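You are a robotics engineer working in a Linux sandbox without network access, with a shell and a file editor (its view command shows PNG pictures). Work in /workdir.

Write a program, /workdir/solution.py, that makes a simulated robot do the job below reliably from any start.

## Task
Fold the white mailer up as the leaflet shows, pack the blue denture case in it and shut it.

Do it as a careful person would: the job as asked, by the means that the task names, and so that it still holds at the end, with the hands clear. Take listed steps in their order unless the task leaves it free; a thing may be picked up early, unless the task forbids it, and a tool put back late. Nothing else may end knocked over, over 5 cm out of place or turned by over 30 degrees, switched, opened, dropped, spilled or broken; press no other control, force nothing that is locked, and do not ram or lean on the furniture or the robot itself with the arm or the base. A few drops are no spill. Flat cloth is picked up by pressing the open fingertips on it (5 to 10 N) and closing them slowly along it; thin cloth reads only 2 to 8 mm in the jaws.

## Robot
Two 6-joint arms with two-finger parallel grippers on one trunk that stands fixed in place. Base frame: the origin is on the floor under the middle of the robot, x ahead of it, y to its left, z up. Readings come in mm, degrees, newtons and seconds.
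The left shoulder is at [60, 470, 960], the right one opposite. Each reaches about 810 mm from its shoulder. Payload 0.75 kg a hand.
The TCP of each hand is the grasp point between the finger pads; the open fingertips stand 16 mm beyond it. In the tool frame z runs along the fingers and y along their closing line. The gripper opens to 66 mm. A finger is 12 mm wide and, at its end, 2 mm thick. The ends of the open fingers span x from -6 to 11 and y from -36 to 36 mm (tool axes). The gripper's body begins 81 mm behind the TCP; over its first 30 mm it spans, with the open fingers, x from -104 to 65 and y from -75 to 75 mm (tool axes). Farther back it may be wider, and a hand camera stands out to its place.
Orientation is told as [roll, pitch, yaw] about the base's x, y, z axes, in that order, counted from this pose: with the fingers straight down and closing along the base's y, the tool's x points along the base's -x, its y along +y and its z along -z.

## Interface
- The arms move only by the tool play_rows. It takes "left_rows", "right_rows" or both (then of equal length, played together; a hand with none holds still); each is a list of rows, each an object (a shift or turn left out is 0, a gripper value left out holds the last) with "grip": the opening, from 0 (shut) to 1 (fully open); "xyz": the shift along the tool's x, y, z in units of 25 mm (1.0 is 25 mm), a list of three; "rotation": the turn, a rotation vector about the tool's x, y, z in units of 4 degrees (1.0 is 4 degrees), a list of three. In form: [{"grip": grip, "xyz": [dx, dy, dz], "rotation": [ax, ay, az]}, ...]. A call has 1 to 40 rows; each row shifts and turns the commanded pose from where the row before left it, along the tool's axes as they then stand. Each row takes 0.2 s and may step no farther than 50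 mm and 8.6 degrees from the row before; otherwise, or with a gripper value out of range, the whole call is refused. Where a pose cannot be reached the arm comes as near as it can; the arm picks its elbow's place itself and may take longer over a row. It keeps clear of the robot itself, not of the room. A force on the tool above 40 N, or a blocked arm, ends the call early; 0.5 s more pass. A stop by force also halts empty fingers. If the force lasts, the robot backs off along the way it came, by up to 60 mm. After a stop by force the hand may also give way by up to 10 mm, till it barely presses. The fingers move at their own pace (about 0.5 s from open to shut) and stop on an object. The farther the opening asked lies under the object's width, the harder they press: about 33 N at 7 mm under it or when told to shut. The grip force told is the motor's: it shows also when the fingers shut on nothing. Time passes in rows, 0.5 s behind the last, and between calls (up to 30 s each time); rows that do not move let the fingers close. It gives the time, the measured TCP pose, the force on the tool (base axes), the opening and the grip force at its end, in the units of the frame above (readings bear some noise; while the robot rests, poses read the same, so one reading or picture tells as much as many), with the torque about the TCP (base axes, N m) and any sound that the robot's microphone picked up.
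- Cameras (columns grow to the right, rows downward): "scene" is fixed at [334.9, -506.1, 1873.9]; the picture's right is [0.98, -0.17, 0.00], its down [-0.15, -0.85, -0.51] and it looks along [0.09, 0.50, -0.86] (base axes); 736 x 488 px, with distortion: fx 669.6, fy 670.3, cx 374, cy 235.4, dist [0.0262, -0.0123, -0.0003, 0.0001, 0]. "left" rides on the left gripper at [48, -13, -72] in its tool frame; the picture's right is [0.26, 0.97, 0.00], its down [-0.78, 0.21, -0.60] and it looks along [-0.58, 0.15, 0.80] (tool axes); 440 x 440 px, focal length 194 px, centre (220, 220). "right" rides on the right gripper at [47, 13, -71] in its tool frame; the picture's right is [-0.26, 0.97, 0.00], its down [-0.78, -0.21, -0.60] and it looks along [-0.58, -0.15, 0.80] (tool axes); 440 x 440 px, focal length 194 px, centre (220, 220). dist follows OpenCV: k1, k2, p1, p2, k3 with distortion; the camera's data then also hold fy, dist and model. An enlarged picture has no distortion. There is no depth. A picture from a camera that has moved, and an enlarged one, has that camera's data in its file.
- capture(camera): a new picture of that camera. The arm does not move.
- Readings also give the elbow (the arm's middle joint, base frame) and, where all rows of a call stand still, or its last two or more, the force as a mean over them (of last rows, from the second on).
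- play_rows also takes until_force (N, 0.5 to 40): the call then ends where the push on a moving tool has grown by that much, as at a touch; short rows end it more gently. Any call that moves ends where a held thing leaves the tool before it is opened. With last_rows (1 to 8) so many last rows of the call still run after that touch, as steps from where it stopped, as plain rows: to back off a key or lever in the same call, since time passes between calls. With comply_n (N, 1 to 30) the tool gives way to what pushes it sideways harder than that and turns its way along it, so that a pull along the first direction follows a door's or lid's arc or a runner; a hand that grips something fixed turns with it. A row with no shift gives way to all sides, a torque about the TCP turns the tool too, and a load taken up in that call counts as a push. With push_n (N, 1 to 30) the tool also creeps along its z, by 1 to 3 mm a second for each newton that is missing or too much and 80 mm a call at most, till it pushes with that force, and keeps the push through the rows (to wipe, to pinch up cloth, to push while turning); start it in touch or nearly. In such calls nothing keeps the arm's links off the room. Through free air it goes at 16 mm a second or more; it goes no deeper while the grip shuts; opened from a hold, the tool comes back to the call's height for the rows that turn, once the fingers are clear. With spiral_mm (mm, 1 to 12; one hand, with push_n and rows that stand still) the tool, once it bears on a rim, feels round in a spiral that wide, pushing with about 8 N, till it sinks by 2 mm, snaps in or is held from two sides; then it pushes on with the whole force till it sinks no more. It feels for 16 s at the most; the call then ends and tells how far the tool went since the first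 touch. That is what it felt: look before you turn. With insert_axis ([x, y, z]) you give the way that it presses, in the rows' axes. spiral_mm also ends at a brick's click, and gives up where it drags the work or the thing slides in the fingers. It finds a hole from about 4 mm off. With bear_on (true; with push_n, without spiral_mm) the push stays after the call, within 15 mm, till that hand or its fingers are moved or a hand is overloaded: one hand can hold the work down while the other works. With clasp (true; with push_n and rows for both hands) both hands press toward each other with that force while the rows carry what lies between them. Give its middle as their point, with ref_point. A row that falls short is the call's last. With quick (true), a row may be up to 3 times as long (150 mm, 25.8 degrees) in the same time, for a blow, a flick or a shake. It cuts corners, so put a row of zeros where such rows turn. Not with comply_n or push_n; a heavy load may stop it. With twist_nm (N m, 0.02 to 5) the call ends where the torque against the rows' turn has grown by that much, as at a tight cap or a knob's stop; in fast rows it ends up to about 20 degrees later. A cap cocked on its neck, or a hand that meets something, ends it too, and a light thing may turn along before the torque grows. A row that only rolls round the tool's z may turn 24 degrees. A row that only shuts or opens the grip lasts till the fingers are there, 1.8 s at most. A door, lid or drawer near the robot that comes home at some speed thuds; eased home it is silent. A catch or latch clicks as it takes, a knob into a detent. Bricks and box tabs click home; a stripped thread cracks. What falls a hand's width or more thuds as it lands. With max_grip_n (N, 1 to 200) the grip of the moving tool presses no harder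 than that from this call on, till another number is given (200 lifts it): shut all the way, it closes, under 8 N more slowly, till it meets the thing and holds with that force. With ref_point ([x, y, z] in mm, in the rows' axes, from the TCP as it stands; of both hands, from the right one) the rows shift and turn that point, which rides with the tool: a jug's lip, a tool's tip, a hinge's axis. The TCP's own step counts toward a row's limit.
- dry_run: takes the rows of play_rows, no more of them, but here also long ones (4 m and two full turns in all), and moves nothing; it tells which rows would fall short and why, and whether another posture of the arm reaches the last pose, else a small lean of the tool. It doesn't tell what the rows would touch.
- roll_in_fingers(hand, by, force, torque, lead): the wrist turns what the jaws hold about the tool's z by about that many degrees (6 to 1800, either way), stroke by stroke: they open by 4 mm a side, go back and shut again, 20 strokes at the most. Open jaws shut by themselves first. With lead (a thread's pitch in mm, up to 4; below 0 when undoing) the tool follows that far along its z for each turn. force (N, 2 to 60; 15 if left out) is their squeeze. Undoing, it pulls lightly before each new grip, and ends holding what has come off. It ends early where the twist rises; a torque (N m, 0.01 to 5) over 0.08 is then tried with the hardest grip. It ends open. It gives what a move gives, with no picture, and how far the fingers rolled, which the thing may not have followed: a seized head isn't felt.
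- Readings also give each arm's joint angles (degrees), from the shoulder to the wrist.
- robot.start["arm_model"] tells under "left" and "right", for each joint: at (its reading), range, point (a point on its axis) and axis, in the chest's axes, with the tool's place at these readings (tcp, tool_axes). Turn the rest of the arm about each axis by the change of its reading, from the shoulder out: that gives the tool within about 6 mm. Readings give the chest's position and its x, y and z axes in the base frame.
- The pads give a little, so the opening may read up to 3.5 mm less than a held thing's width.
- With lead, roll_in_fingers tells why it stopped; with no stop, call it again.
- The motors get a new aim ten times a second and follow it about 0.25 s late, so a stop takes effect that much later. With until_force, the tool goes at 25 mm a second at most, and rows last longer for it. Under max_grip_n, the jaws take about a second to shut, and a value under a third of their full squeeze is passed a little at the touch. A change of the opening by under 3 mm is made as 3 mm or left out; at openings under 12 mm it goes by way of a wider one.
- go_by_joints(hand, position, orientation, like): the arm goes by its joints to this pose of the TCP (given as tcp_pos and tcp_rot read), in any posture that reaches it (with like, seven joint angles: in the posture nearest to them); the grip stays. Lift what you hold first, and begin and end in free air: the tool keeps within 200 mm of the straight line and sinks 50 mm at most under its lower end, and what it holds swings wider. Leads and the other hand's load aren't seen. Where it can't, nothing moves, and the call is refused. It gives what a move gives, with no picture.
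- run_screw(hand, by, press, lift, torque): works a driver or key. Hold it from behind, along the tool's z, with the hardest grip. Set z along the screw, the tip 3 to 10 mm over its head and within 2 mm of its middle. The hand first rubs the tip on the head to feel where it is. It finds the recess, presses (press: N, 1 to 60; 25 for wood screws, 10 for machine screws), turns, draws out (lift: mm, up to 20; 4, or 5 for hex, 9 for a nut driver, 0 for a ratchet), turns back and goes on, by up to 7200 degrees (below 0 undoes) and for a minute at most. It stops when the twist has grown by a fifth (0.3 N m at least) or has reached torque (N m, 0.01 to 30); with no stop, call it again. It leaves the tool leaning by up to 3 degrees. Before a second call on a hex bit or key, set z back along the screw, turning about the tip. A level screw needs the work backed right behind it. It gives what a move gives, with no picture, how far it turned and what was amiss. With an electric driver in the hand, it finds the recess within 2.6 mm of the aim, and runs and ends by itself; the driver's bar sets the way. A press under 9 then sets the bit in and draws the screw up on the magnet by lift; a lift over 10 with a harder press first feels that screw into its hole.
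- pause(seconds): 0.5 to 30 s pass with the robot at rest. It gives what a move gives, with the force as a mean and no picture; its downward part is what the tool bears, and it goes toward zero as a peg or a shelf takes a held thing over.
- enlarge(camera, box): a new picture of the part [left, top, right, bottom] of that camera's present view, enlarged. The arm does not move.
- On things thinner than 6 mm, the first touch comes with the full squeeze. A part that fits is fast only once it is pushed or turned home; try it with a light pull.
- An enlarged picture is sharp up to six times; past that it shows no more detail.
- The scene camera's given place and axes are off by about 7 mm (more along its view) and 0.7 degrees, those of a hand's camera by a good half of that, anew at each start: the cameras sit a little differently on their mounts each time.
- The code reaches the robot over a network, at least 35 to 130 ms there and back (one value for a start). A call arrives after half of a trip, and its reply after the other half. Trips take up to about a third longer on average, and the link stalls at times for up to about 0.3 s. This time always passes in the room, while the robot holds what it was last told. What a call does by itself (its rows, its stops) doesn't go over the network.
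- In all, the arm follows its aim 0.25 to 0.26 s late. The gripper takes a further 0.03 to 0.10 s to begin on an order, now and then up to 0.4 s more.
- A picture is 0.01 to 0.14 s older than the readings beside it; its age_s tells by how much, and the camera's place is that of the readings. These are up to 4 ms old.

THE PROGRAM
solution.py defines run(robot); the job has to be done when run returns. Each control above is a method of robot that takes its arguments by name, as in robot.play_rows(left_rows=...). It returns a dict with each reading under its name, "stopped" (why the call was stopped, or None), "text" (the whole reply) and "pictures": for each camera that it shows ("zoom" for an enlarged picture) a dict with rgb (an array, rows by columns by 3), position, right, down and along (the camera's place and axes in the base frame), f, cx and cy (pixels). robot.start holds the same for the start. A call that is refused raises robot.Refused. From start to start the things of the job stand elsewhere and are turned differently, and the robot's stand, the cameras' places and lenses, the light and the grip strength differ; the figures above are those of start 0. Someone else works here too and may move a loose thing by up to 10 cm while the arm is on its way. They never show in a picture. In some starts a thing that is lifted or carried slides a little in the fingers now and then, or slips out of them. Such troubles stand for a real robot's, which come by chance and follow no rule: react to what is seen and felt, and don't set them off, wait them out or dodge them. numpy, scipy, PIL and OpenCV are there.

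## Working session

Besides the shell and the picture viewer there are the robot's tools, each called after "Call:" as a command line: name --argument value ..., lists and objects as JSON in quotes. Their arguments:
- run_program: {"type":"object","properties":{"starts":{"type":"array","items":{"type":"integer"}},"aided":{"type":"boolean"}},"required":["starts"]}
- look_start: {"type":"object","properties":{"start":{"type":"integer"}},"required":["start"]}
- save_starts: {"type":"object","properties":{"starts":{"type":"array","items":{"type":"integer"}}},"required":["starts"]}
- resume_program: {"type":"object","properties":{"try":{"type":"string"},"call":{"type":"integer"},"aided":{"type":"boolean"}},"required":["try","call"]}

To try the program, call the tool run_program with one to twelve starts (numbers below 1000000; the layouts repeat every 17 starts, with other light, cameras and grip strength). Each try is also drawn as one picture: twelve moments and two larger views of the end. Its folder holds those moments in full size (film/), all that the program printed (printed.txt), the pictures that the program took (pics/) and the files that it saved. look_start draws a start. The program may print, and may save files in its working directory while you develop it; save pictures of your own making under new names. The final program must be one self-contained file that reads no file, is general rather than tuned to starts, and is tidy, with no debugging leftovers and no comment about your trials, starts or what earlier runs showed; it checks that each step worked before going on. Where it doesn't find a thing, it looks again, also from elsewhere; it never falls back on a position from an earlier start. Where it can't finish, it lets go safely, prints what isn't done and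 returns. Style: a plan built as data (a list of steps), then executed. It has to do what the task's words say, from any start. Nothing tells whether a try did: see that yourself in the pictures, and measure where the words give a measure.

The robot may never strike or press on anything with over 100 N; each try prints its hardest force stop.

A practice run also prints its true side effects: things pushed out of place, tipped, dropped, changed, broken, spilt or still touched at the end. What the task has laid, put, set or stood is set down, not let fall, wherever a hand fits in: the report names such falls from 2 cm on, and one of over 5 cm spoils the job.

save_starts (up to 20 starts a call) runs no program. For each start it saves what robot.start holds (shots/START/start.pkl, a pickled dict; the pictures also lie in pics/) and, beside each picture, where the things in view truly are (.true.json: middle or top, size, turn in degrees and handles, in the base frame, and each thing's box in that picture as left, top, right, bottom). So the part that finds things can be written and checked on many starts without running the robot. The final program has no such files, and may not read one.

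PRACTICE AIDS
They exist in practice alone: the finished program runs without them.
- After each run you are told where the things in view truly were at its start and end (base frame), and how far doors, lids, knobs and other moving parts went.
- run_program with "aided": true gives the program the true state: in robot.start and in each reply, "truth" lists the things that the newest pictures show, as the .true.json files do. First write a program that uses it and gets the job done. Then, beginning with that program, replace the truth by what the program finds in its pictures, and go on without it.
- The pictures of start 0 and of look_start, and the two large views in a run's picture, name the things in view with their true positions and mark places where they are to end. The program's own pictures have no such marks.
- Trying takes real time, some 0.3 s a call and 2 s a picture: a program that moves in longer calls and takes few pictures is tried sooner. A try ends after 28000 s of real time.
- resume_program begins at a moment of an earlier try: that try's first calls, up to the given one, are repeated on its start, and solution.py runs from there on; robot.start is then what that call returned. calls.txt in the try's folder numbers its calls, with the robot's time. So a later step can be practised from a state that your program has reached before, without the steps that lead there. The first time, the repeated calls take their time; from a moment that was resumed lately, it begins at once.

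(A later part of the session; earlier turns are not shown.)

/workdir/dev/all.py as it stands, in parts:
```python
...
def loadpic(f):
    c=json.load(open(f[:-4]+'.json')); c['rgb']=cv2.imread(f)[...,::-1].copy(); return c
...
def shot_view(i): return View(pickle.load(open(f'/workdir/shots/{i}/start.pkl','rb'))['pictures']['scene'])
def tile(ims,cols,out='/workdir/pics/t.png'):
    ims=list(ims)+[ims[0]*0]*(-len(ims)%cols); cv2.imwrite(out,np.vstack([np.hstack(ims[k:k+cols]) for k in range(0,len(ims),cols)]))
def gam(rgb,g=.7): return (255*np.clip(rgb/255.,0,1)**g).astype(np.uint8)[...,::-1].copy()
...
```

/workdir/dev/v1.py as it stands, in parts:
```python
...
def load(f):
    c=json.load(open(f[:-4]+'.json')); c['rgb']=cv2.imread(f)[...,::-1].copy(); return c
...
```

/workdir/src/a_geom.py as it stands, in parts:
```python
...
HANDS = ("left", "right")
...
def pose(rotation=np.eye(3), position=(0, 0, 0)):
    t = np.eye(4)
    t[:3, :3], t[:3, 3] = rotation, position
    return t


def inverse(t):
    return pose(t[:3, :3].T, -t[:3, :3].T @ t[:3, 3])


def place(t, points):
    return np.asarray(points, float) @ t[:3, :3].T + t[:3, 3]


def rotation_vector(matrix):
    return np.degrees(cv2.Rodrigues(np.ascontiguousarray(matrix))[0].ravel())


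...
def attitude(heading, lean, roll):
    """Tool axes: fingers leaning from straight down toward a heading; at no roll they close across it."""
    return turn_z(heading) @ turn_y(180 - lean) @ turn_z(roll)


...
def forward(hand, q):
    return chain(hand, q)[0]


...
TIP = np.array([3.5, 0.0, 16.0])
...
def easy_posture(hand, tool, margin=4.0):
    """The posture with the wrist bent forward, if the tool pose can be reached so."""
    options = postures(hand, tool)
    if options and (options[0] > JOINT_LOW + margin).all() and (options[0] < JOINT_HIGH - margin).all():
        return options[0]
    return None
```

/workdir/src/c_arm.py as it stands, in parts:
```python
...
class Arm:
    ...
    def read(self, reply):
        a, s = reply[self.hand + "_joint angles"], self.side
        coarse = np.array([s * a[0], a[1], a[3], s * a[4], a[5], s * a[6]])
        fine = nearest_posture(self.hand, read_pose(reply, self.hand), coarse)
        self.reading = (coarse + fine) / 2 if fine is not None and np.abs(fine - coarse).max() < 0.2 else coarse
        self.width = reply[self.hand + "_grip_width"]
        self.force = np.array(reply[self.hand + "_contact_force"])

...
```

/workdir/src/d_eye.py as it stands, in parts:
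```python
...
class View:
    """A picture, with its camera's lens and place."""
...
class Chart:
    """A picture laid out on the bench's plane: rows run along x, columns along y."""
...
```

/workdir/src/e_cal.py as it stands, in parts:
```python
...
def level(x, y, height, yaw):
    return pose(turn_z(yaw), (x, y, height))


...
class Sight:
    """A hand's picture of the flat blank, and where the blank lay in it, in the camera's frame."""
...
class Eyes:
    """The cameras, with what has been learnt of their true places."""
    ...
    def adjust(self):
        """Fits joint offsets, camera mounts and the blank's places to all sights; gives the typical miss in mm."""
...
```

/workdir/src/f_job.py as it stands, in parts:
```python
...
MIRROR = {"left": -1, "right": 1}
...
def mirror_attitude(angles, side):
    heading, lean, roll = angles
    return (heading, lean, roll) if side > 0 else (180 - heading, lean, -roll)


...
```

```bash
cd /workdir && cat dev/seq.py dev/log.py dev/e19.py dev/all.py; for e in e12 e13 e17; do echo "#### $e"; cat dev/$e.py; done
```

```text
def front_wall(b,say,P):
    b.press('left',(P('hx',-26,8),14),P('hold',(-40,34,0),(15,7,25)),0,20); say('hold')
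    A=P('A',(128,53,100),(6,3,10)); A1=P('A1',(127,53,104),(12,8,15)); spot=(P('x',35,8),-90)
    keys=[Key((0,),A,36,0),Key((15,),A,36,3),Key((140,),A1,36,4)]
    ways=b.arc('front',spot,('front',),keys,-1)
    b.approach('right',ways[0].tool,[(30,-40,90),(20,-35,-3),(0,0,-6)],36,fingertip(-1,36)); say('under')
    b.rig.move('right',*ways); say('front')
    b.rig.take(b.rig.robot.pause(seconds=14))
    b.rig.move('right',*b.arc('front',spot,('front',),[Key((140,),A1,36),Key((78,),A1,36)],-1)); b.angles['front']=83
    b.withdraw('right',[(5,-20,8),(20,-30,80)],rest=False); say('front off')
    b.unpress('left'); say('unpress')
def tipped(B,y,t):
    r=turn((1,0,0),-t); p=np.array([0,y,0.]); return B@pose(r,p-r@p)
def carry(b,hand,boxes,pace=20,share=1):
    T=b.rig.arms[hand].aimed; rel=inverse(b.box)@T; ways=[]
    for Bk in boxes: w=Way(pose(blend(T,Bk@rel,share)[:3,:3],(Bk@rel)[:3,3]),pace=pace); w.tag=dict(box=Bk); ways.append(w)
    b.rig.move(hand,*ways); b.box=boxes[-1]
def back_wall_1(b,say,P):
    B=b.box; a0=b.angles['front']; sw=P('sway',-5,8); x=P('gx',24,5)
    b.grip('right',b.on_front_wall(x,a0,sw,1)); say('grip')
    carry(b,'right',[tipped(B,251,t) for t in(5,10,15)],share=.6); say('tilt')
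    tilted=b.box; b.box=B
    spot=(-56,152); A0=P('A0',(-24,60,-92),(6,1,4)); A1=P('A1',(-42,60,-30),(10,5,10)); b.also=('left wing',)
    keys=[Key((7,),A0,60,0),Key((15,),A0,60,.5),Key((86,),A1,60,1.5)]
    ways=b.arc('lid',spot,('back',),keys,1); ax=attitude(*A0); first=b.at((*spot,5),ax,fingertip(1,60)); back=-unit(ax[:,2]*(1,1,0))
    pre=[b.shifted(first,o) for o in [100*back+(0,0,70),75*back+(0,0,3),(0,0,0)]]
    b.box=tilted; b.rig.arms['left'].point=fingertip(1,60); b.travel('left',pre[0],60); b.rig.move('left',Way(pre[1])); b.rig.settle('left')
    if hasattr(b.rig,'touch'): b.rig.touch['left']=('left wing','lid')
    b.rig.move('left',Way(pre[2],pace=12)); say('under wing')
    carry(b,'right',[tipped(B,251,t) for t in(10,5,0)],share=.6); b.ungrip('right',rest=False); say('let down')
    b.press('right',(P('hx',45,8),P('hy',-2,3)),P('hold',(120,23,120),(15,6,30)),0,20); say('hold')
    for k in range(0,len(ways),3): b.rig.move('left',*ways[k:k+3]); say('back 1')
    b.rig.take(b.rig.robot.pause(seconds=10))
    b.rig.move('left',*b.arc('lid',spot,('back',),[Key((86,),A1,60),Key((40,),tuple(np.add(A0,0.4*np.subtract(A1,A0))),60)],1)); b.angles['back']=47
    away=-b.box[:3,:3].T@b.rig.arms['left'].aimed[:3,2]
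    b.withdraw('left',[75*away,90*away+(0,0,40)]); say('back off')
    b.unpress('right'); say('unpress')
def back_wall_2(b,say,P):
    b.press('right',(165,20),P('hold',(128,38,0),(15,7,30)),0,22); say('hold'); b.also=('left wing',)
    spot=(P('x',-48,5),158); A0=P('A0',(-41,67,-14),(10,5,25)); A1=P('A1',(-43,45,-18),(15,10,25))
    keys=[Key((44,),A0,0,0),Key((60,),A0,0,1.5),Key((145,),A1,0,2)]
    ways=b.arc('lid',spot,('back',),keys,0); away=-attitude(*A0)[:,2]
    if hasattr(b.rig,'touch'): b.rig.touch['left']=('left wing','lid')
    b.approach('left',ways[0].tool,[110*away+(-20,0,60),90*away+(0,8,-6),(0,8,-6)],0); say('behind')
    b.rig.move('left',*ways); say('back 2')
    b.rig.take(b.rig.robot.pause(seconds=14))
    b.rig.move('left',*b.arc('lid',spot,('back',),[Key((145,),A1),Key((76,),tuple(np.add(A0,0.2*np.subtract(A1,A0))))],0)); b.angles['back']=87
    b.withdraw('left',[(-20,15,0),(-110,30,70)]); say('back off')
    b.unpress('right'); say('unpress')

def drag(b,target,spots=dict(left=(-105,10),right=(105,10)),force=5):
    rel={}
    for h in HANDS:
        d=b.box[:3,:3].T@(place(b.box,(*spots[h],0))-SHOULDER[h])
        b.press(h,spots[h],(np.degrees(np.arctan2(d[1],d[0])),22,0),0,force); rel[h]=b.rig.arms[h].aimed
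    far,turned=gap(b.box,target); n=int(max(1,far/10,turned/3)); tr_={}
    for h in HANDS:
        p0=place(b.box,(*spots[h],0)); P=[place(blend(b.box,target,k/n),(*spots[h],0)) for k in range(n+1)]
        ways=[Way(pose(rel[h][:3,:3],rel[h][:3,3]+q-p0),force*(0.5*unit(q-p+1e-6)-UP),pace=99) for p,q in zip(P,P[1:])]
        tr_[h]=b.rig.arms[h].trace(ways)
    b.rig.play(tr_); b.box=target
    for h in HANDS: b.unpress(h)
WORK=pose(turn_z(-80),(390,65,740.))
def side_name(s): return 'right' if s>0 else 'left'
def hold_wall(b,hand,P,x=30,push=10):
    s=MIRROR[hand]; a=b.angles['front']
    b.grip(hand,b.on_front_wall(s*P('gx',x,5),a,-s*P('sway',15,3),s))
def bear(b,hand,push): b.rig.move(hand,Way(b.rig.arms[hand].aimed,-push*UP))
def to_work(b,say,P):
    hold_wall(b,'right',P); say('grip'); B=b.box; up=pose(position=(0,0,1.5))
    carry(b,'right',[up@blend(B,WORK,k/5) for k in range(6)]+[WORK]); say('carried')
def lerp(a,b,t): return tuple(np.add(a,t*np.subtract(b,a)))
def mx(v,s): return np.array([s*v[0],*v[1:]],float)
def back_ear(b,say,P,s=1):
    h=side_name(s); n=h+' back ear'; spot=(s*111,P('bz',76,3)); m=lambda A:mirror_attitude(A,s)
    A0,A1,A2=P('B0',(195,45,28),(5,3,8)),P('B1',(180,50,40),(5,3,8)),P('B2',(172,56,55),(5,3,8))
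    keys=[Key((-4,),m(A0)),Key((12,),m(A0),0,1),Key((85,),m(A1),0,1.5),Key((152,),m(A2),0,2)]
    ways=b.arc(n,spot,(n,),keys,0)
    b.approach(h,ways[0].tool,[mx((60,15,90),s),mx((30,8,15),s),(0,4,0)],0); say('at ear')
    b.rig.move(h,*ways); say('ear over')
    b.rig.take(b.rig.robot.pause(seconds=8))
    b.rig.move(h,*b.arc(n,spot,(n,),[Key((152,),m(A2)),Key((85,),m(A1)),Key((76,),m(A1))],0)); b.angles[n]=86
    b.withdraw(h,[mx((20,0,15),s),mx((70,-10,90),s)]); say('ear off')
def front_ear(b,say,P,s=1):
    h=side_name(s); n=h+' front ear'; spot=(s*109,-P('fz',80,3)); m=lambda A:mirror_attitude(A,s)
    A0,A1,A2=P('F0',(172,40,180),(5,3,8)),P('F1',(180,40,180),(5,3,8)),P('F2',(186,40,180),(5,3,8))
    keys=[Key((-4,),m(A0)),Key((12,),m(A0),0,1),Key((85,),m(A1),0,1.5),Key((152,),m(A2),0,2)]
    ways=b.arc(n,spot,(n,),keys,0)
    b.approach(h,ways[0].tool,[mx((30,-15,70),s),(0,-4,0)],0); say('at ear')
    b.rig.move(h,*ways); say('ear over')
    b.rig.take(b.rig.robot.pause(seconds=8))
    b.rig.move(h,*b.arc(n,spot,(n,),[Key((152,),m(A2)),Key((85,),m(A1)),Key((76,),m(A1))],0)); b.angles[n]=86
    b.withdraw(h,[mx((20,0,15),s),mx((40,-10,70),s)]); say('ear off')
def ears(b,say,P):
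    hold_wall(b,'right',P); bear(b,'right',10); say('grip')
    back_ear(b,say,P,-1); front_ear(b,say,P,-1); b.ungrip('right'); say('ungrip')
    hold_wall(b,'left',P); bear(b,'left',10); say('grip')
    back_ear(b,say,P,1); front_ear(b,say,P,1); b.ungrip('left'); say('ungrip')
def nudge(b,say,P,s=1):
    h=side_name(s); m=lambda A:mirror_attitude(A,s); A=P('N',(220,50,60),(5,3,8)); a0=b.angles['back']
    ways=b.arc(h+' wing',(s*92,142),('back',),[Key((58,),m(A)),Key((93,),m(A),0,.5)],0)
    b.approach(h,ways[0].tool,[mx((60,-10,50),s),mx((30,0,15),s),(0,0,0)],0); say('behind')
    b.rig.move(h,*ways); say('nudged'); b.angles['back']=83
    b.withdraw(h,[(0,20,0),mx((50,15,20),s)],rest=False); say('nudge off')
def rolled(B,s,t):
    r=turn(unit((-.7,-s,0)),t); p=np.array([-s*FLOOR_X,FLOOR_Y,0.]); return B@pose(r,p-r@p)
def side_wall(b,say,P,s=1,first=False):
    h=side_name(s); o=OTHER[h]; B=b.box; m=lambda A:mirror_attitude(A,s); cr=(h+' outer',h+' top',h+' inner'); dry=hasattr(b.rig,'touch')
    hold=lambda a:b.on_front_wall(-s*P('gx',40,4),a,s*P('sway',21,4),-s,P('rad',35,3))
    b.grip(o,hold(b.angles['front'])); b.angles['front']=89; b.rig.move(o,Way(hold(89)))
    if first: bear(b,o,10); nudge(b,say,P,s); bear(b,o,0)
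    say('grip')
    spot=(s*171,P('y',-5,3)); A0,A1,A2,A3,A4=P('A0',(182,46,13),(8,4,12)),P('A1',(187,36,-59),(10,6,10)),P('A2',(147,24,-118),(10,5,10)),P('A3',(137,22,-138),(8,4,8)),P('A4',(121,18),(8,3))
    A4=(*A4,A4[0]-270)
    keys=[Key((17,6,6),m(A0),0,.3),Key((88,10,8),m(A1),0,.7),Key((90,20,12),m(lerp(A1,A2,.4)),0,1.2),Key((90,55,12),m(A2),66,1.2),Key((90,88,12),m(A3),66,1.5),Key((90,88,45),m(A4),62,1.5)]; A5=P('A5',(100,15),(4,2)); A5=(*A5,A5[0]-270)
    def plan(): return b.arc(h+' inner',spot,cr,keys,-s)+[b.touch(h+' inner',(s*(171+11*t),spot[1]),dict(zip(cr,(90,87,45+33*t))),Key((),m(lerp(A4,A5,t)),62-26*t,1.5),-s) for t in(.25,.5,.75,1)]
    b.also=cr; ways=plan(); w0=ways[0].tool
    if dry: b.rig.touch[h]=cr
    pre=[b.shifted(w0,mx(v,s)) for v in[(60,5,50),(45,5,-2),(-3,0,-2)]]
    carry(b,o,[rolled(B,s,t) for t in(5,10,16)]); say('tilted')
    b.rig.arms[h].point=fingertip(-s,0); b.travel(h,pre[0],0); b.rig.move(h,Way(pre[1]),Way(pre[2],pace=15)); b.rig.settle(h); say('under')
    if dry: b.angles[cr[0]]=20
    carry(b,o,[rolled(B,s,t) for t in(8,4,0)]); bear(b,o,15); say('lowered'); B=b.box
    if not dry: ways=plan()
    for k in range(0,len(ways),4):
        b.rig.move(h,*ways[k:k+4]); say('roll')
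    T=b.rig.arms[h].aimed; mid=place(inverse(B)@T,TIP); end=b.at((s*74.5,mid[1],mid[2]),B[:3,:3].T@T[:3,:3])
    b.angles.update(dict.fromkeys(cr,90)); low=b.shifted(end,(0,0,-5))
    if dry: b.rig.touch[h]=cr+('floor',); b.rig.move(h,Way(end,opening=14))
    else:
        b.rig.move(h,Way(end,opening=0),Way(end),Way(end),Way(end)); say('pinched')
        b.rig.move(h,Way(end),Way(end),Way(end),max_grip_n=18)
        b.rig.move(h,Way(end,-24*UP),Way(low,-24*UP,pace=2),Way(low,-24*UP)); say('dragged')
    b.rig.move(h,Way(low),Way(low,opening=30),Way(low),Way(low),**({} if dry else dict(max_grip_n=200))); say('opened')
    ax=B[:3,:3].T@end[:3,:3]; b.withdraw(h,[-80*ax[:,2]],rest=False)
    press_top(b,say,P,s); b.withdraw(h,[(0,0,0),(0,0,10),mx((30,0,50),s)]); b.ungrip(o); say('side done')
def press_top(b,say,P,s,force=17):
    h=side_name(s); ax=attitude(*mirror_attitude(P('T',(172,50,0),(8,3,5)),s)); E=(finger_edges(0,0,np.arange(0,40,.5))-TIP)@ax.T+(s*62,P('ty',-16,5),0)
    top=b.at((s*62,P('ty',-16,5),56.3-E[(s*E[:,0]>70)&(s*E[:,0]<80),2].min()),ax)
    b.approach(h,top,[mx((20,0,50),s),(0,0,8)],0); lean_on(b,h,top,force*b.box[:3,:3]@(-.2*s,0,-1)); say('pressed')
def wing(b,say,P,s=1):
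    h=side_name(s); n=h+' wing'; spot=(s*102,P('v',152,1)); m=lambda A:mirror_attitude(A,s); l0=b.angles['lid']
    A0,A1,A2=P('W0',(185,50,47),(5,3,8)),P('W1',(172,50,21),(8,4,12)),P('W2',(163,52,35),(8,4,12))
    keys=[Key((-6,l0),m(A0)),Key((15,0),m(A0),0,1.5),Key((50,2),m(lerp(A0,A1,.5)),0,2),Key((90,-4),m(A1),0,2),Key((146,-18),m(A2),0,1.5)]
    ways=b.arc(n,spot,(n,'lid'),keys,0)
    b.approach(h,ways[0].tool,[mx((70,10,40),s),mx((40,8,15),s),(0,5,0)],0); say('at wing')
    b.rig.follow(h,ways,watch=lambda:say('wing'))
    b.rig.take(b.rig.robot.pause(seconds=8))
    b.rig.move(h,*b.arc(n,spot,(n,'lid'),[Key((146,-18),m(A2)),Key((90,-14),m(A1)),Key((76,-14),m(A1))],0)); b.angles.update({n:88,'lid':-14})
    b.withdraw(h,[mx((20,0,15),s),mx((70,-10,50),s)]); say('wing off')
def wings(b,say,P):
    hold_case(b,say,P,1); wing(b,say,P,-1); off_case(b,1); say('off')
    hold_case(b,say,P,-1); wing(b,say,P,1); off_case(b,-1); say('off')
def off_side(b,s): b.withdraw(side_name(s),[(0,0,0),mx((3,0,10),s),mx((50,-10,40),s)])
def hold_side(b,say,P,s=-1):
    h=side_name(s); A=mirror_attitude((180,P('Hl',37,1),180),s); ax=attitude(*A); op=P('sop',30,0)
    E=(finger_edges(0,op,np.zeros(1))-TIP)@ax.T; top=b.at(np.array((s*80,P('shy',-22,2),55))-E[E[:,2]<E[:,2].min()+.01].mean(0),ax); F=b.box[:3,:3]@(-s*4,0,-15)
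    if hasattr(b.rig,'touch'): b.rig.touch[h]=(h+' top',h+' outer',h+' inner')
    b.approach(h,top,[mx((50,-10,40),s),(0,0,8)],op); lean_on(b,h,top,F); say('holding')
def off_case(b,s): b.withdraw(side_name(s),[(0,0,0),(0,0,10),mx((10,-25,45),s),mx((50,-70,60),s)])
def hold_case(b,say,P,s=-1,force=20):
    h=side_name(s); A=mirror_attitude(P('H'+h,(102,27,180),(12,3,15)),s); ax=attitude(*A); op=P('hop',24,0)
    low=((finger_edges(0,op,np.zeros(1))-TIP)@ax.T)[:,2].min(); top=b.at((s*P('hx',4,1),P('hy',-6,3),31-low),ax)
    if hasattr(b.rig,'touch'): b.rig.touch[h]=()
    b.approach(h,top,[mx((50,-70,65),s),mx((10,-25,50),s),(0,0,8)],op); b.rig.lean(h,top,-force*UP); say('holding')
def pack(b,say,P,case,h='right'):
    lean=P('lean',25,2); ax=attitude(90,lean,180); put=b.at((0,5,3+13),ax); opts=[]
    for t in(0,180):
        T=case@pose(turn_z(t))@pose(ax,np.array((0,0,13))-ax@TIP); q=easy_posture(h,T)
        if q is not None: opts.append((np.abs(q-easy_posture(h,put)).sum(),t,T))
    T=min(opts)[2]; up=lambda T,z:pose(T[:3,:3],T[:3,3]+(0,0,z))
    b.rig.arms[h].point=TIP; b.travel(h,up(T,90),66); b.rig.move(h,Way(up(T,25))); b.rig.settle(h); b.rig.move(h,Way(T,pace=10))
    b.rig.move(h,Way(T,opening=0),*[Way(T)]*5,max_grip_n=15); say('case gripped')
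    b.rig.move(h,Way(up(T,100))); say('lifted')
    b.approach(h,put,[(110,-90,95),(0,-70,85),(0,-18,55),(0,-5,30)],None); b.rig.move(h,Way(up(put,1),pace=8),Way(put)); say('down')
    b.rig.move(h,Way(put,opening=66),Way(put),Way(put),max_grip_n=200); b.withdraw(h,[(0,-12,45),(0,-60,70)]); say('packed')
def on_tuck(b,lid,tuck,s,P):
    F=panel_frames({**b.angles,'lid':lid,'tuck':tuck})['tuck']; sw=np.radians(P('tsway',60,5))
    w=Way(b.at(place(F,(s*P('tx',42,2),TUCK_Y+P('tv',23,1),CARD/2)),aim(F[:3,:3]@(-s*np.sin(sw),-np.cos(sw),0),-s*F[:3,2]),TIP),pace=12); w.tag=dict(ang=dict(lid=lid,tuck=tuck),touch=('tuck',)); return w
def tuck(b,say,P,s=1):
    h=side_name(s); l0=b.angles['lid']; l1=P('l1',-29,0); top=120
    if hasattr(b.rig,'touch'): b.rig.touch[h]=('tuck',)
    b.grip(h,on_tuck(b,l0,0,s,P).tool,40,30); say('tuck gripped')
    ways=[on_tuck(b,l0+(l1-l0)*t,top*t,s,P) for t in np.linspace(0,1,15)]
    b.rig.follow(h,ways,3,4,watch=lambda:say('tuck'))
    b.rig.take(b.rig.robot.pause(seconds=8))
    b.rig.move(h,*[on_tuck(b,l1+(-14-l1)*t,top+(68-top)*t,s,P) for t in np.linspace(0,1,7)]); b.angles.update(lid=-13,tuck=66)
    b.ungrip(h,30,60); say('tuck off')
def cup(b,s,x,lid,tuck,r,clear,op,force,sway=20):
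    """front tip on the tuck, rear tip `clear` off the lid"""
    F=panel_frames({**b.angles,'lid':lid,'tuck':tuck}); front=place(F['tuck'],(x,TUCK_Y+r,0)); n=F['lid'][:3,2]; up=F['lid'][:3,1]
    across=-clear-place(inverse(F['lid']),front)[2]; chord=across*n-np.sqrt(max(op**2-across**2,0))*up
    lean=max(4,np.degrees(np.arctan2(chord[2],chord[1]))) if lid>5 else 5
    ax=attitude(*cupping(lean,sway,0,s)); f=-int(np.sign(ax[1,1]))
    w=Way(b.at(front+(0,0,2),ax,fingertip(f,op)),-force*b.box[:3,:3]@up,12,op); w.tag=dict(ang=dict(lid=lid,tuck=tuck),touch=('tuck','lid')); w.lean=lean; w.f=f; return w
def shut(b,say,P,s=1):
    h=side_name(s); A=lambda l:cupping(l,20,0,s); x=s*P('sx',12,4); l0,t0=b.angles['lid'],b.angles['tuck']; op=36; b.also=('tuck','lid')
    keys=between_keys([Key((l0,t0-8),(30,5),op),Key((0,t0+10),(30,5),op,1),Key((12,110),(30,5),op,2),Key((30,117),(30,4),op,2),Key((45,119),(30,2),op,2),Key((62,118),(29,1),op,2),Key((69,112),(25,0),op,2),Key((77,100),(17,-1),op,2)])
    ways=[cup(b,s,x,*k.angles,*k.attitude,op,k.force) for k in keys]; f=ways[0].f
    if hasattr(b.rig,'touch'): print([round(w.lean) for w in ways])
    b.approach(h,ways[0].tool,[(0,-30,30),(0,0,5)],op,fingertip(f,op)); say('over tuck')
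    b.rig.follow(h,ways,watch=lambda:say('shutting'))
    v=place(inverse(b.box@panel_frames({**b.angles,'lid':77})['lid'])@ways[-1].tool,fingertip(-f,op))[1]; l=ways[-1].lean
    b.rig.arms[h].point=fingertip(-f,66)
    keys=[Key((78,),A(l),op,2),Key((78,),A(l-3),46,2),Key((78,),A(l-6),56,2),Key((79,),A(l-8),66,2),Key((91,),A(6),66,4)]
    ways=[b.touch('lid',(x,v),dict(lid=k.angles[0],tuck=100 if k.angles[0]<80 else 90),k,-f) for k in between_keys(keys,4)]
    b.rig.follow(h,ways,2,8,watch=lambda:say('down'))
    for F_ in(10,18,26): b.rig.move(h,*[Way(ways[-1].tool,-F_*UP)]*3); say(f'push {F_}')
    b.withdraw(h,[(0,0,0),(0,0,8)],rest=False); say('off'); b.withdraw(h,[(0,0,30)],rest=False); say('off'); b.withdraw(h,[(0,-30,80)]); say('shut')
def off_top(b,s): b.withdraw(side_name(s),[(0,0,0),(0,0,10),mx((30,0,50),s)])
def finish1(b,say,P,look=lambda:0):
    if hasattr(b.rig,'touch'): b.rig.touch={h:(h+' top',h+' outer',h+' inner') for h in HANDS}
    press_top(b,say,P,1); off_top(b,1); look(); press_top(b,say,P,-1); look(); tuck(b,say,P,1); off_top(b,-1); look(); say('off')

def lean_on(b,h,top,F): b.rig.lean(h,top,F)

def cupping(lean,sway,roll,s):
    R=turn((1,0,0),lean)@attitude(180,sway,roll); z=R[:,2]; hd=np.degrees(np.arctan2(z[1],z[0]))%360; ln=np.degrees(np.arccos(-z[2])); M=attitude(hd,ln,0).T@R
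    return mirror_attitude((hd,ln,roll+wrap(np.degrees(np.arctan2(M[1,0],M[0,0]))-roll)),s)

import pickle,time
np.set_printoptions(precision=1,suppress=True,linewidth=220)
class Logged:
    def __init__(s,r):
        s._r=r; s.start=r.start; s.Refused=r.Refused; s.log=[]; s.n=0; s.last=r.start; s.truth={}; s._t(r.start)
    def _t(s,r):
        for t in r.get('truth',[]): s.truth[t['name'].replace('white mailer ','')]=t
    def __getattr__(s,name):
        f=getattr(s._r,name)
        def call(**kw):
            r=f(**kw); s.n+=1; s._t(r)
            if 'left_tcp_pos' in r: s.last=r
            s.log.append(dict(n=s.n,name=name,kw=kw,reply={k:v for k,v in r.items() if k!='pictures'},cams={c:{k:v for k,v in p.items() if k!='rgb'} for c,p in r.get('pictures',{}).items()}))
            extra=[l for l in r['text'].split('\n') if l and not l.startswith(('time_s','left_','right_','chest','left joints','right joints','stops so far'))]
            if extra and name not in('capture','enlarge') and 'as much as was asked' not in extra[0]: print('   >>',s.n,extra)
            return r
        return call
    def note(s,**kw): s.log[-1].setdefault('note',{}).update(kw)
    def save(s): pickle.dump(s.log,open('log.pkl','wb'))
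def short(n): return ''.join(w[0] for w in n.split()) if ' ' in n else n
SHOW=None
def tr(L):
    T={k:v for k,v in L.truth.items() if SHOW is None or short(k) in SHOW}; m=L.truth.get('white mailer')
    return (f"{m['centre']} y{m['yaw']} t{m['tilt']} " if m else '')+' '.join(f"{short(k)}={t['now']:.0f}" for k,t in sorted(T.items()) if 'now' in t and abs(t['now'])>0.6)
def true_frame(L):
    T=L.truth; m=T['white mailer']; return pose(turn_z(m['yaw']),(m['centre'][0],m['centre'][1],740.))
def shot(robot,P,w=110):
    cam=robot.start['pictures']['scene'] if 'scene' in robot.start.get('pictures',{}) else robot.capture(camera='scene')['pictures']['scene']
    d=P-cam['position']; x=cam['cx']+cam['f']*(d@cam['right'])/(d@cam['along']); y=cam['cy']+cam['f']*(d@cam['down'])/(d@cam['along'])
    return robot.enlarge(camera='scene',box=[max(0,int(x-w)),max(0,int(y-w*.66)),min(736,int(x+w)),min(488,int(y+w*.66))])
def run(robot):
    L=Logged(robot)
    try: main(L)
    finally: L.save()
def tool_at(B,P,R,point=TIP): 
    R=B[:3,:3]@R; return pose(R,place(B,P)-R@point)
def best(h,T):
    qs=[q for q in postures(h,T) if (q>JOINT_LOW+5).all() and (q<JOINT_HIGH-5).all()]
    return min(qs,key=lambda q:max(abs(q[3]),0.9*abs(q[5])))
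def rep(L,rig,h,B,tag=''):
    a=rig.arms[h]; iB=inverse(B); p=place(iB@a.tool,a.point)
    print(tag,h[0],L.last['time_s'],'p',p,'err',p-place(iB@a.aimed,a.point),'F',iB[:3,:3]@a.force,tr(L))
CAL={10:dict(left=[0.96,-0.18,0.09,-1.67,0.51,-2.57],right=[-0.02,-0.29,0.5,1.21,-1.82,-0.92],shift=(-0.79,2.5,0),yaw=0.26)}
def setup(L,s=10):
    rig=Rig(L)
    for h in HANDS: rig.arms[h].offsets=np.array(CAL[s][h]); rig.arms[h].goal=rig.arms[h].joints
    return rig,lambda: true_frame(L)@pose(turn_z(CAL[s]['yaw']),CAL[s]['shift'])
def rebase(L,rig,up=50):
    rows={}
    for h in HANDS:
        a=rig.arms[h]; d=a.tool[:3,:3].T@[0,0,up/2/25]; rows[h+'_rows']=[{'xyz':[float(v) for v in d]}]*2
    rig.take(L.play_rows(**rows))
    for h in HANDS: rig.jump(h,rig.arms[h].joints); rig.arms[h].opening=rig.arms[h].width
PARK={'left':np.array([10,-20,110,0,80,0.]),'right':np.array([-10,-20,110,0,80,0.])}
def bench(L,s=10,resume=False):
    rig,box=setup(L,s); b=Bench(rig)
    if resume:
        for h in HANDS:
            if resume is True or h in resume: rig.jump(h,READY[h] if resume is True else rig.arms[h].joints)
            rig.arms[h].opening=rig.arms[h].width
    def look(pic=True):
        if pic: L.capture(camera='scene')
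        b.box=box()
        for k,t in L.truth.items():
            k=k.replace('wall top','top').replace(' wall','').replace('lid wing','wing').replace(' flap','')
            if k in b.angles and 'now' in t: b.angles[k]=t['now']
    def say(n):
        iB=inverse(b.box); print(f'[{L.n}] {n} t={L.last["time_s"]:.0f}',*[f"{h[0]}:e{place(iB@a.tool,a.point)-place(iB@a.aimed,a.point)} F{iB[:3,:3]@a.force}" for h,a in rig.arms.items() if np.abs(a.goal-READY[h]).max()>1],tr(L))
    return b,look,say
def P0(n,d,s): return d
def box_at(x,y,yaw): return pose(turn_z(yaw),(x,y,740.))
def raw(L,h,d,n=1,rot=(0,0,0),grip=None,still=1,**k):
    R=read_pose(L.last,h)[:3,:3]; rows=[{'xyz':[float(v) for v in R.T@np.array(d,float)/25/n],'rotation':[float(v) for v in R.T@np.array(rot,float)/4/n]} for _ in range(n)]+[{'xyz':[0,0,0]}]*still
    if grip is not None: rows[0]['grip']=grip/66
    return L.play_rows(**{h+'_rows':rows},**k)

def case_frame(L,s=10):
    t=L.truth['blue denture case']; sh=turn_z(-40)@np.array(CAL[s]['shift'],float); return pose(turn_z(t['yaw']),(t['centre'][0]+sh[0],t['centre'][1]+sh[1],740.))
def main(L):
    rig=Rig(L); eyes=Eyes(rig); t0=time.process_time()
    for h,a in rig.arms.items():
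        opts=[np.r_[a.side*q1,a.home[1:]] for q1 in((25,10,-10,-30,-50) if h=='right' else (25,10,0))]
        c=[eyes.hidden_share(h,q,740.)+0.01*k for k,q in enumerate(opts)]; a.home=opts[int(np.argmin(c))]; print(h,np.array(c)*100,a.home[0]); rig.jump(h,a.home)
    v=eyes.overview(); B,sc=search_blank(v,740.)
    v=eyes.close_up(place(B,RIM)); f=lambda x:B@level(*x); x,g,n=fit_blank(v,f,[10,10,20,3],(12,8,5,3,2)); B=f(x); print('scene',sc,g,n,B[:3,3],bearing(B[:,0]),tr(L))
    x,g,n=fit_blank(v,lambda x:B@nudge_of(x),[5,5,5,1,1,1],(3,2)); seen=B@nudge_of(x)
    eyes.lies=[B]
    for h,a in rig.arms.items():
        for q in eyes.viewpoints(h,B,12,1):
            rig.sweep(h,q,0); s=Sight(h,a.reading,eyes.hand_view(h),0); L.note(hand=h,reading=a.reading); eyes.measure(s); eyes.sights.append(s); print(h[0],q.round(),s.blank is not None)
        rig.sweep(h,a.home); v2=eyes.close_up(place(B,RIM)); x,g,n=fit_blank(v2,lambda x:B@level(*x),[10,10,20,3],(8,5,3,2)); print('moved',x,g,n)
    miss=eyes.adjust(); eyes.place_scene(v,eyes.lies[0],seen); B=eyes.lies[0]
    pickle.dump(dict(sights=[(s.hand,s.reading,s.blank) for s in eyes.sights],B=B,told=eyes.told_mounts,scene=eyes.scene.frame),open('cal.pkl','wb'))
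    print(' '*1500)
    print('miss',round(miss,2),sum(s.blank is not None for s in eyes.sights),B[:3,3],round(bearing(B[:,0]),1),tr(L),*[a.offsets for a in rig.arms.values()],'cpu',round(time.process_time()-t0))
import glob,sys,pickle,json,time
for f in sorted(glob.glob('/workdir/src/[a-y]*.py')): exec(compile(open(f).read(),f,'exec'))
np.set_printoptions(precision=1,suppress=True,linewidth=200)
def loadpic(f):
    c=json.load(open(f[:-4]+'.json')); c['rgb']=cv2.imread(f)[...,::-1].copy(); return c
def shot_truth(i):
    T={}
    for f in glob.glob(f'/workdir/shots/{i}/pics/*.true.json'):
        for t in json.load(open(f))['things']: T[t['name']]=t
    return T
def shot_view(i): return View(pickle.load(open(f'/workdir/shots/{i}/start.pkl','rb'))['pictures']['scene'])
def tile(ims,cols,out='/workdir/pics/t.png'):
    ims=list(ims)+[ims[0]*0]*(-len(ims)%cols); cv2.imwrite(out,np.vstack([np.hstack(ims[k:k+cols]) for k in range(0,len(ims),cols)]))
def gam(rgb,g=.7): return (255*np.clip(rgb/255.,0,1)**g).astype(np.uint8)[...,::-1].copy()
def yaw_of_(B): return np.degrees(np.arctan2(B[1,0],B[0,0]))
#### e12
def main(L):
    b,look,say=bench(L,resume=True); look()
    def say2(n):
        say(n)
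        if n in('ear over',): shot(L,b.box[:3,3],130); say('   ')
    to_work(b,say,P0); b.ungrip('right'); look(); say('at work')
    for s in(-1,1):
        h=side_name(-s); hold_wall(b,h,P0); bear(b,h,10); look(); say('grip')
        back_ear(b,say2,P0,s); look(); front_ear(b,say2,P0,s); b.ungrip(h); look(); say('ears done')
#### e13
def main(L):
    b,look,say=bench(L,resume=True); look()
    def say2(t):
        if t=='lowered': a=dict(b.angles); look(False); b.angles=a
        if t in('pinched','dragged','pressed'): T=L.truth; print(t,L.last['left_grip_width'],L.last['right_grip_width'],L.last['left_contact_force'],L.last['right_contact_force'],[T.get(f'{x} {k}',{}).get('now') for x in HANDS for k in('outer wall','wall top','inner wall')])
    side_wall(b,say2,P0,-1,True); look(); say('end')
    if b.angles['left inner']>80: side_wall(b,say2,P0,1); look(); say('end')
#### e17
SHOW=('lid','llw','rlw','tf')
def main(L):
    b,look,say=bench(L,resume=True); look(); say('start')
    finish1(b,say,P0,look)
    pack(b,say,P0,case_frame(L)); look(); print(place(inverse(true_frame(L)),L.truth['blue denture case']['centre']))
    hold_case(b,say,P0,1); wing(b,say,P0,-1); off_case(b,1); look()
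    hold_case(b,say,P0,-1); wing(b,say,P0,1); off_case(b,-1); look(); say('end')
    if min(b.angles['left wing'],b.angles['right wing'])>70:
        hold_side(b,say,P0,1); look(False); shut(b,say,P0,-1); off_side(b,1); look(); say('end'); shot(L,place(b.box,(0,0,50)),70)
    print(' '*1500)
```

```bash
cd /workdir && export OMP_NUM_THREADS=1 OPENBLAS_NUM_THREADS=1 && cat > dev/t7.py <<'E'
exec(open('dev/all.py').read())
class A:
    def __init__(s): s.offsets=np.zeros(6)
    def correct(s,o): s.offsets=o
def solve(D,idx,B):
    e=Eyes.__new__(Eyes); e.rig=type('R',(),{})(); e.rig.arms={h:A() for h in HANDS}; e.told_mounts=D['told']; e.lies=[B]
    e.sights=[Sight(h,r,None,0,b) for k,(h,r,b) in enumerate(D['sights']) if k in idx]
    t=time.time(); m=e.adjust(); return e,m,time.time()-t
for s in (0,8,12,14,15,16):
    D=pickle.load(open(f'runs/049_start{s}/cal.pkl','rb')); n=len(D['sights'])
    E=[solve(D,idx,D['B']) for idx in (range(n),range(0,n,2),range(1,n,2))]
    print(s,[round(x[1],2) for x in E],round(E[0][2],1),E[0][0].lies[0][:3,3]-D['B'][:3,3])
    for h in HANDS:
        print('   ',h,E[0][0].rig.arms[h].offsets,(lambda M:np.r_[M[:3,3],rotation_vector(M[:3,:3])])(inverse(D['told'][h])@E[0][0].mounts[h]),end=' | ')
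        out=[]
        for A_ in [(128,53,100),(-40,34,0),(180,40,180),(180,46,13)]:
            W=level(390,65,740,-80); T=W@pose(attitude(*mirror_attitude(A_,MIRROR[h])),(0,0,50)); q=easy_posture(h,T)
            if q is None: continue
            P=[place(inverse(e.lies[0])@forward(h,q+e.rig.arms[h].offsets),TIP) for e,_,_ in E]
            out.append(P[1]-P[2])
        print(*out)
E
python3 dev/t7.py; cat runs/049_start8/printed.txt | head -40
```

```text
0 [np.float64(0.36), np.float64(0.36), np.float64(0.38)] 0.5 [-0.  0.  0.]
    left [-0.3 -0.   0.4  1.9  0.3  1.6] [-1.3  1.4  5.6 -0.6 -0.1  0. ] | [-0.   0.7  0.2] [0.1 0.4 0.3] [0.2 0.5 0.3]
    right [-0.3  0.3 -0.1  1.5  0.1 -0.9] [ -0.7  -2.7 -10.7   0.1   0.1   0. ] | [ 0.  -0.1 -0.4] [ 0.2  0.2 -0.2] [ 0.2  0.2 -0.2]
8 [np.float64(0.71), np.float64(0.46), np.float64(0.73)] 0.6 [-0.  0.  0.]
    left [ 0.7  0.1 -0.5 -2.3  0.3 -1. ] [-2.3  1.  -0.8  0.1 -0.  -0. ] | [-1.   0.5 -1.5] [-0.2  0.3 -2. ] [-0.2  0.4 -1.9]
    right [-1.2 -0.4  0.7  2.9 -0.3  1.6] [ 1.8 -1.9 -9.6  0.5  0.2  0.2] | [-0.   0.1  0.4] [0.4 0.2 0.1] [0.4 0.2 0.2]
12 [np.float64(0.49), np.float64(0.47), np.float64(0.49)] 0.6 [-0.  0.  0.]
    left [0.7 0.2 0.  0.1 3.  0.9] [-0.5 -2.3  2.4  0.  -0.   0. ] | [-0.3 -0.3  0.2] [-0.2 -0.1  0.4] [-0.2 -0.2  0.3]
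    right [ 1.4  0.1  0.1 -1.3 -1.4  2.9] [ 3.4  2.9 -2.7  0.2  0.3  0.3] | [-0.   0.6  0.2] [0.1 0.5 0. ] [0.1 0.5 0. ]
14 [np.float64(0.41), np.float64(0.45), np.float64(0.3)] 0.5 [ 0.  0. -0.]
    left [-0.4 -0.1  0.5  0.4 -0.4 -1.9] [ 0.4 -0.8  6.2  0.  -0.  -0.1] | [ 0.2 -0.1 -0.4] [ 0.2 -0.  -0.4] [ 0.1 -0.  -0.4]
    right [-0.9 -0.2  0.3  2.   1.7 -1.1] [ 2.2  1.6  5.4 -0.3  0.1 -0. ] | [0.1 0.3 0.1] [-0.3  0.   0.1] [-0.3  0.1  0.1]
15 [np.float64(0.57), np.float64(0.63), np.float64(0.41)] 0.5 [ 0. -0. -0.]
    left [-1.5  0.6 -0.7  3.1 -0.4  2.6] [-0.6  3.6 -5.   0.4  0.3  0.4] | [0.1 0.7 0.2] [-0.   0.8  0.1] [-0.   0.8  0.1]
    right [-0.3 -0.2  0.2  0.5  0.6 -0.8] [ 0.7  3.4 11.1  0.1  0.4  0.3] | [-0.2  0.2 -0.2] [-1.   0.2  0.5] [-1.   0.3  0.5]
16 [np.float64(0.6), np.float64(0.41), np.float64(0.52)] 0.5 [-0.  0.  0.]
    left [ 0.3 -0.1  0.2 -1.3  0.7  1.8] [-0.5 -1.8 -0.   0.3 -0.   0.1] | [ 0.3 -0.   0.3] [0.  0.1 0.1] [-0.  -0.   0.1]
    right [ 0.3 -0.1  0.2 -0.2  0.3 -0.2] [ 1.4 -0.6 -4.3 -0.2  0.3  0.2] | [-0.1 -0.7  0.8] [0.4 0.1 1.1] [0.5 0.1 1.1]
left [0.9 1.  2. ] -25.0
right [0. 1. 2. 3. 4.] 25.0
scene 0.7070937 537 620 [434.3 289.7 730.2] -164.29104592032107 [426.0, 296.0, 741.0] y-164.0 t0 
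l [ -72.   30.  116.   81.   56. -152.] True
l [ -48.   38.   77.    8.   58. -151.] True
l [ -25.   15.  115.  -29.   24. -136.] True
l [-56.   5. 134.  60.  35. -76.] True
l [-15.  18. 133. -96.  41. -36.] True
l [-46.  22. 103.  27.  45.   7.] True
l [-46.  16. 131. 107.  35.  27.] True
l [-29.  10. 128. -32.  27.  47.] True
l [-35.  19. 117.  45.  22. 104.] True
l [-14.  19. 133. -91.  46. 113.] True
l [-44.  34.  85.  18.  53. 150.] True
l [-54.  14. 130.  79.  25. 159.] True
moved [-0.   0.1 -0.  -0. ] 534 620
r [  69.   53.   55.  -38.   35. -154.] True
r [  49.   53.   62.   59.   35. -141.] True
r [  55.   46.   67.   28.   36. -112.] True
r [ 64.  50.  68. -70.  24. -96.] True
r [ 53.  51.  71.  77.  25. -91.] True
r [ 56.  54.  48.   8.  45. -44.] True
r [58. 43. 72.  4. 26.  2.] True
r [51. 48. 78. 78. 42.  6.] True
r [47. 54. 57. 51. 49. 30.] True
r [ 68.  51.  64. -47.  32.  42.] True
r [63. 55. 46.  1. 57. 57.] True
r [ 54.  47.  69.  53.  26. 100.] True
moved [ 0.   0.1  0.  -0. ] 535 620
                                                                                                                                                                                                                                                                                                                                                                                                                                                                                                                                                                                                                                                                                                                                                                                                                                                                                                                                                                                                                                                                                                                                                                                                                                                                                                                                                                                                                                    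                                                                                                                        
miss 0.71 24 [426.6 295.2 740.1] -163.8 [426.0, 296.0, 741.0] y-164.0 t0  [ 0.7  0.1 -0.5 -2.3  0.3 -1. ] [-1.2 -0.4  0.7  2.9 -0.3  1.6] cpu 9
```

```bash
cd /workdir && export OMP_NUM_THREADS=1 OPENBLAS_NUM_THREADS=1 && cat dev/t5.py; ls runs/049_start8/pics | head -8; cat > dev/t8.py <<'E'
exec(open('dev/all.py').read())
ims=[]
for i in range(17):
    v=shot_view(i); c=Chart(v,740.,3.0); im=gam(c.rgb)[::-1,::-1].copy(); cv2.putText(im,str(i),(5,20),0,.7,(0,255,255),2); ims.append(im)
tile(ims,4)
E
python3 dev/t8.py
```

```text
exec(open('/workdir/dev/all.py').read())
Bs=pickle.load(open('/workdir/dev/blanks.pkl','rb')); ims=[]
for i in range(17):
    v=shot_view(i); T=shot_truth(i); m=T['white mailer']; B=pose(turn_z(m['yaw']),(*m['centre'][:2],740))
    x,g,n=fit_blank(v,lambda x:v.told@inverse(v.told@nudge_of(x))@Bs[i],[1]*6,()) if 0 else (0,0,0)
    v.frame=B@inverse(Bs[i])@v.told
    c=Chart(v,740.,2.0); t0=time.time(); e=find_bench_edge(c,B); C,ms=find_case(v,740.); t=T['blue denture case']
    print(i,e and (round(np.degrees(np.arctan2(*e[0][::-1])),1),round(-e[1]*2**.5),round(e[1]-e[0]@(370,0))),'case',C is not None and (C[:2,3]-t['centre'][:2],round(float((yaw_of_(C)-t['yaw']+90)%180-90),1)),round(ms,1),round(time.time()-t0,1))
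    im=gam(c.rgb,.6); im[rough_cells(c)]//=2
    if e: im[np.abs(c.cells@e[0]-e[1])<1.5]=(0,0,255)
    ims.append(cv2.resize(im[::-1,::-1][20:360,100:500],None,fx=.8,fy=.8,interpolation=cv2.INTER_AREA)); cv2.putText(ims[-1],str(i),(5,20),0,.7,(0,255,255),2)
tile(ims,5)
000_left.json
000_left.png
000_right.json
000_right.png
000_scene.json
000_scene.png
003_scene.json
003_scene.png
```

View /workdir/pics/t.png

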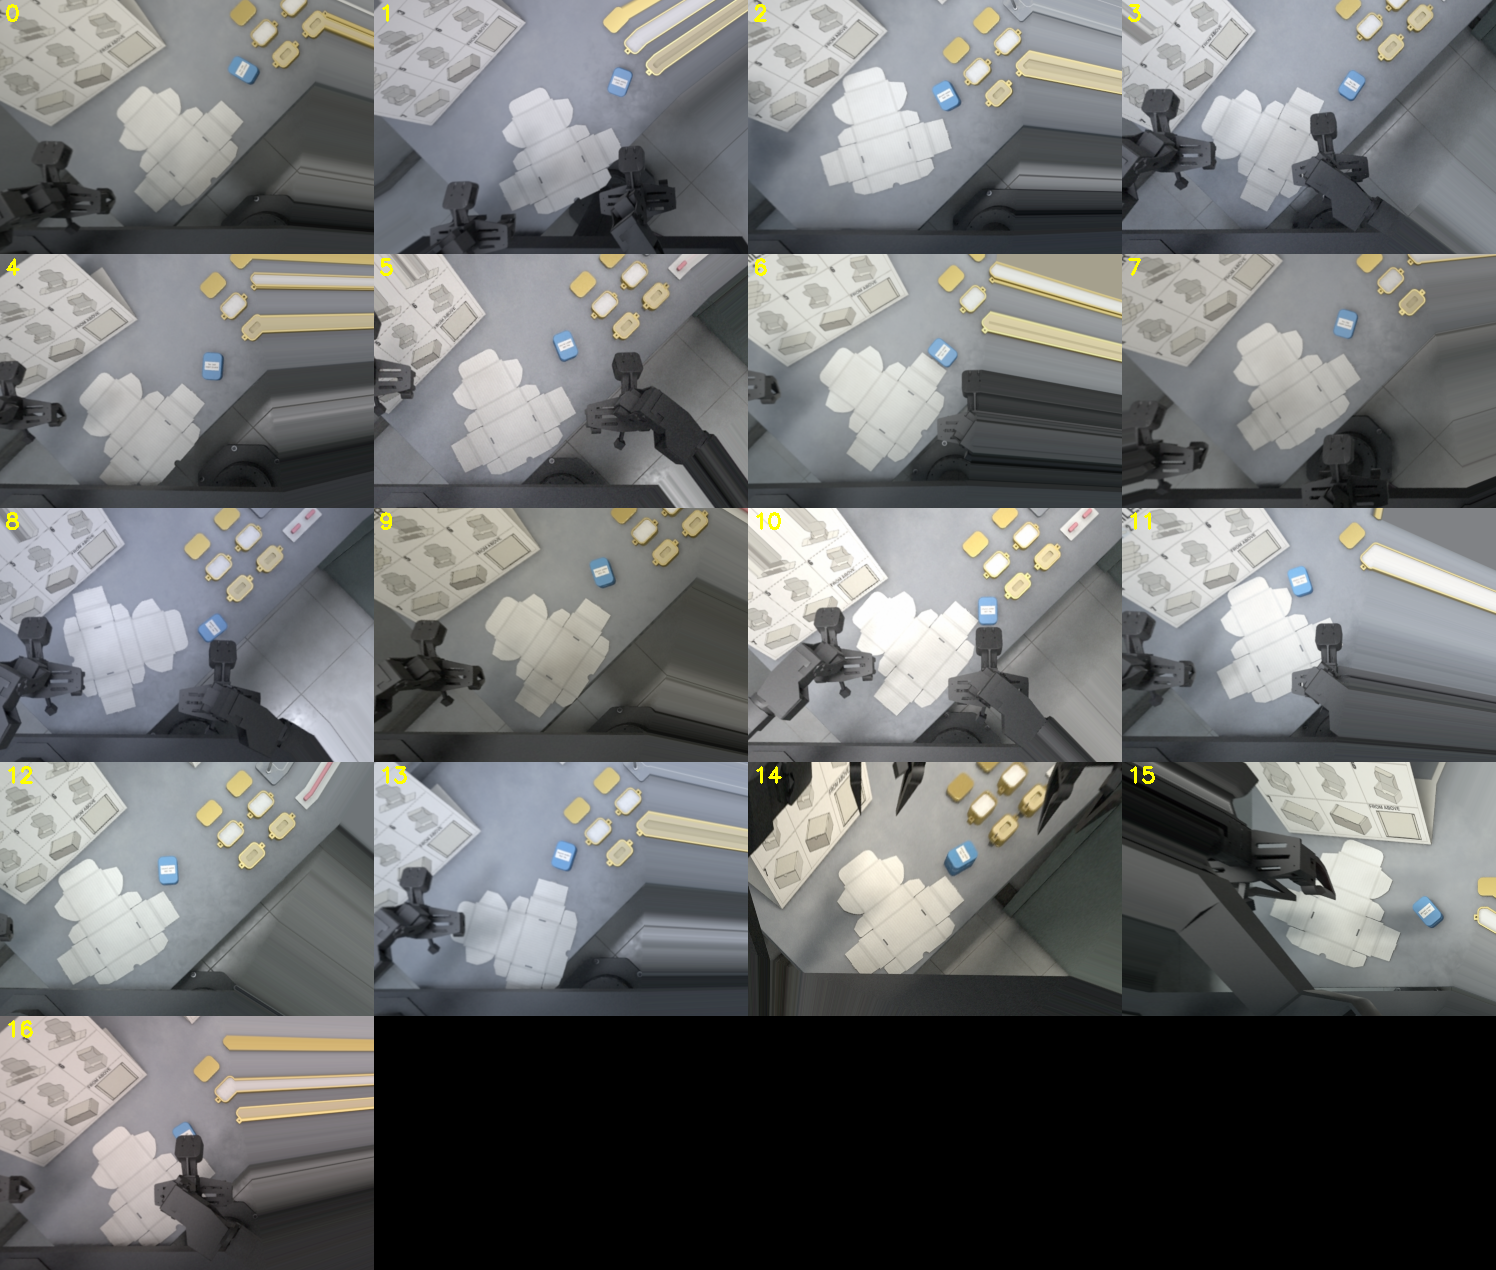

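```bash
cd /workdir && export OMP_NUM_THREADS=1 OPENBLAS_NUM_THREADS=1 && cat > dev/t8.py <<'E'
exec(open('dev/all.py').read())
ims=[]
for i in (0,8,12,14,15,16):
    v=View(loadpic(f'runs/049_start{i}/pics/003_scene.png')); D=pickle.load(open(f'runs/049_start{i}/cal.pkl','rb')); v.frame=D['scene']
    c=Chart(v,740.,2.0); im=gam(c.rgb,.6); im[~c.seen]=0; im=im[::-1,::-1][:,30:530].copy(); cv2.putText(im,str(i),(5,20),0,.7,(0,255,255),2); ims.append(im)
tile(ims,3)
E
python3 dev/t8.py
```

```text
(no output)
```

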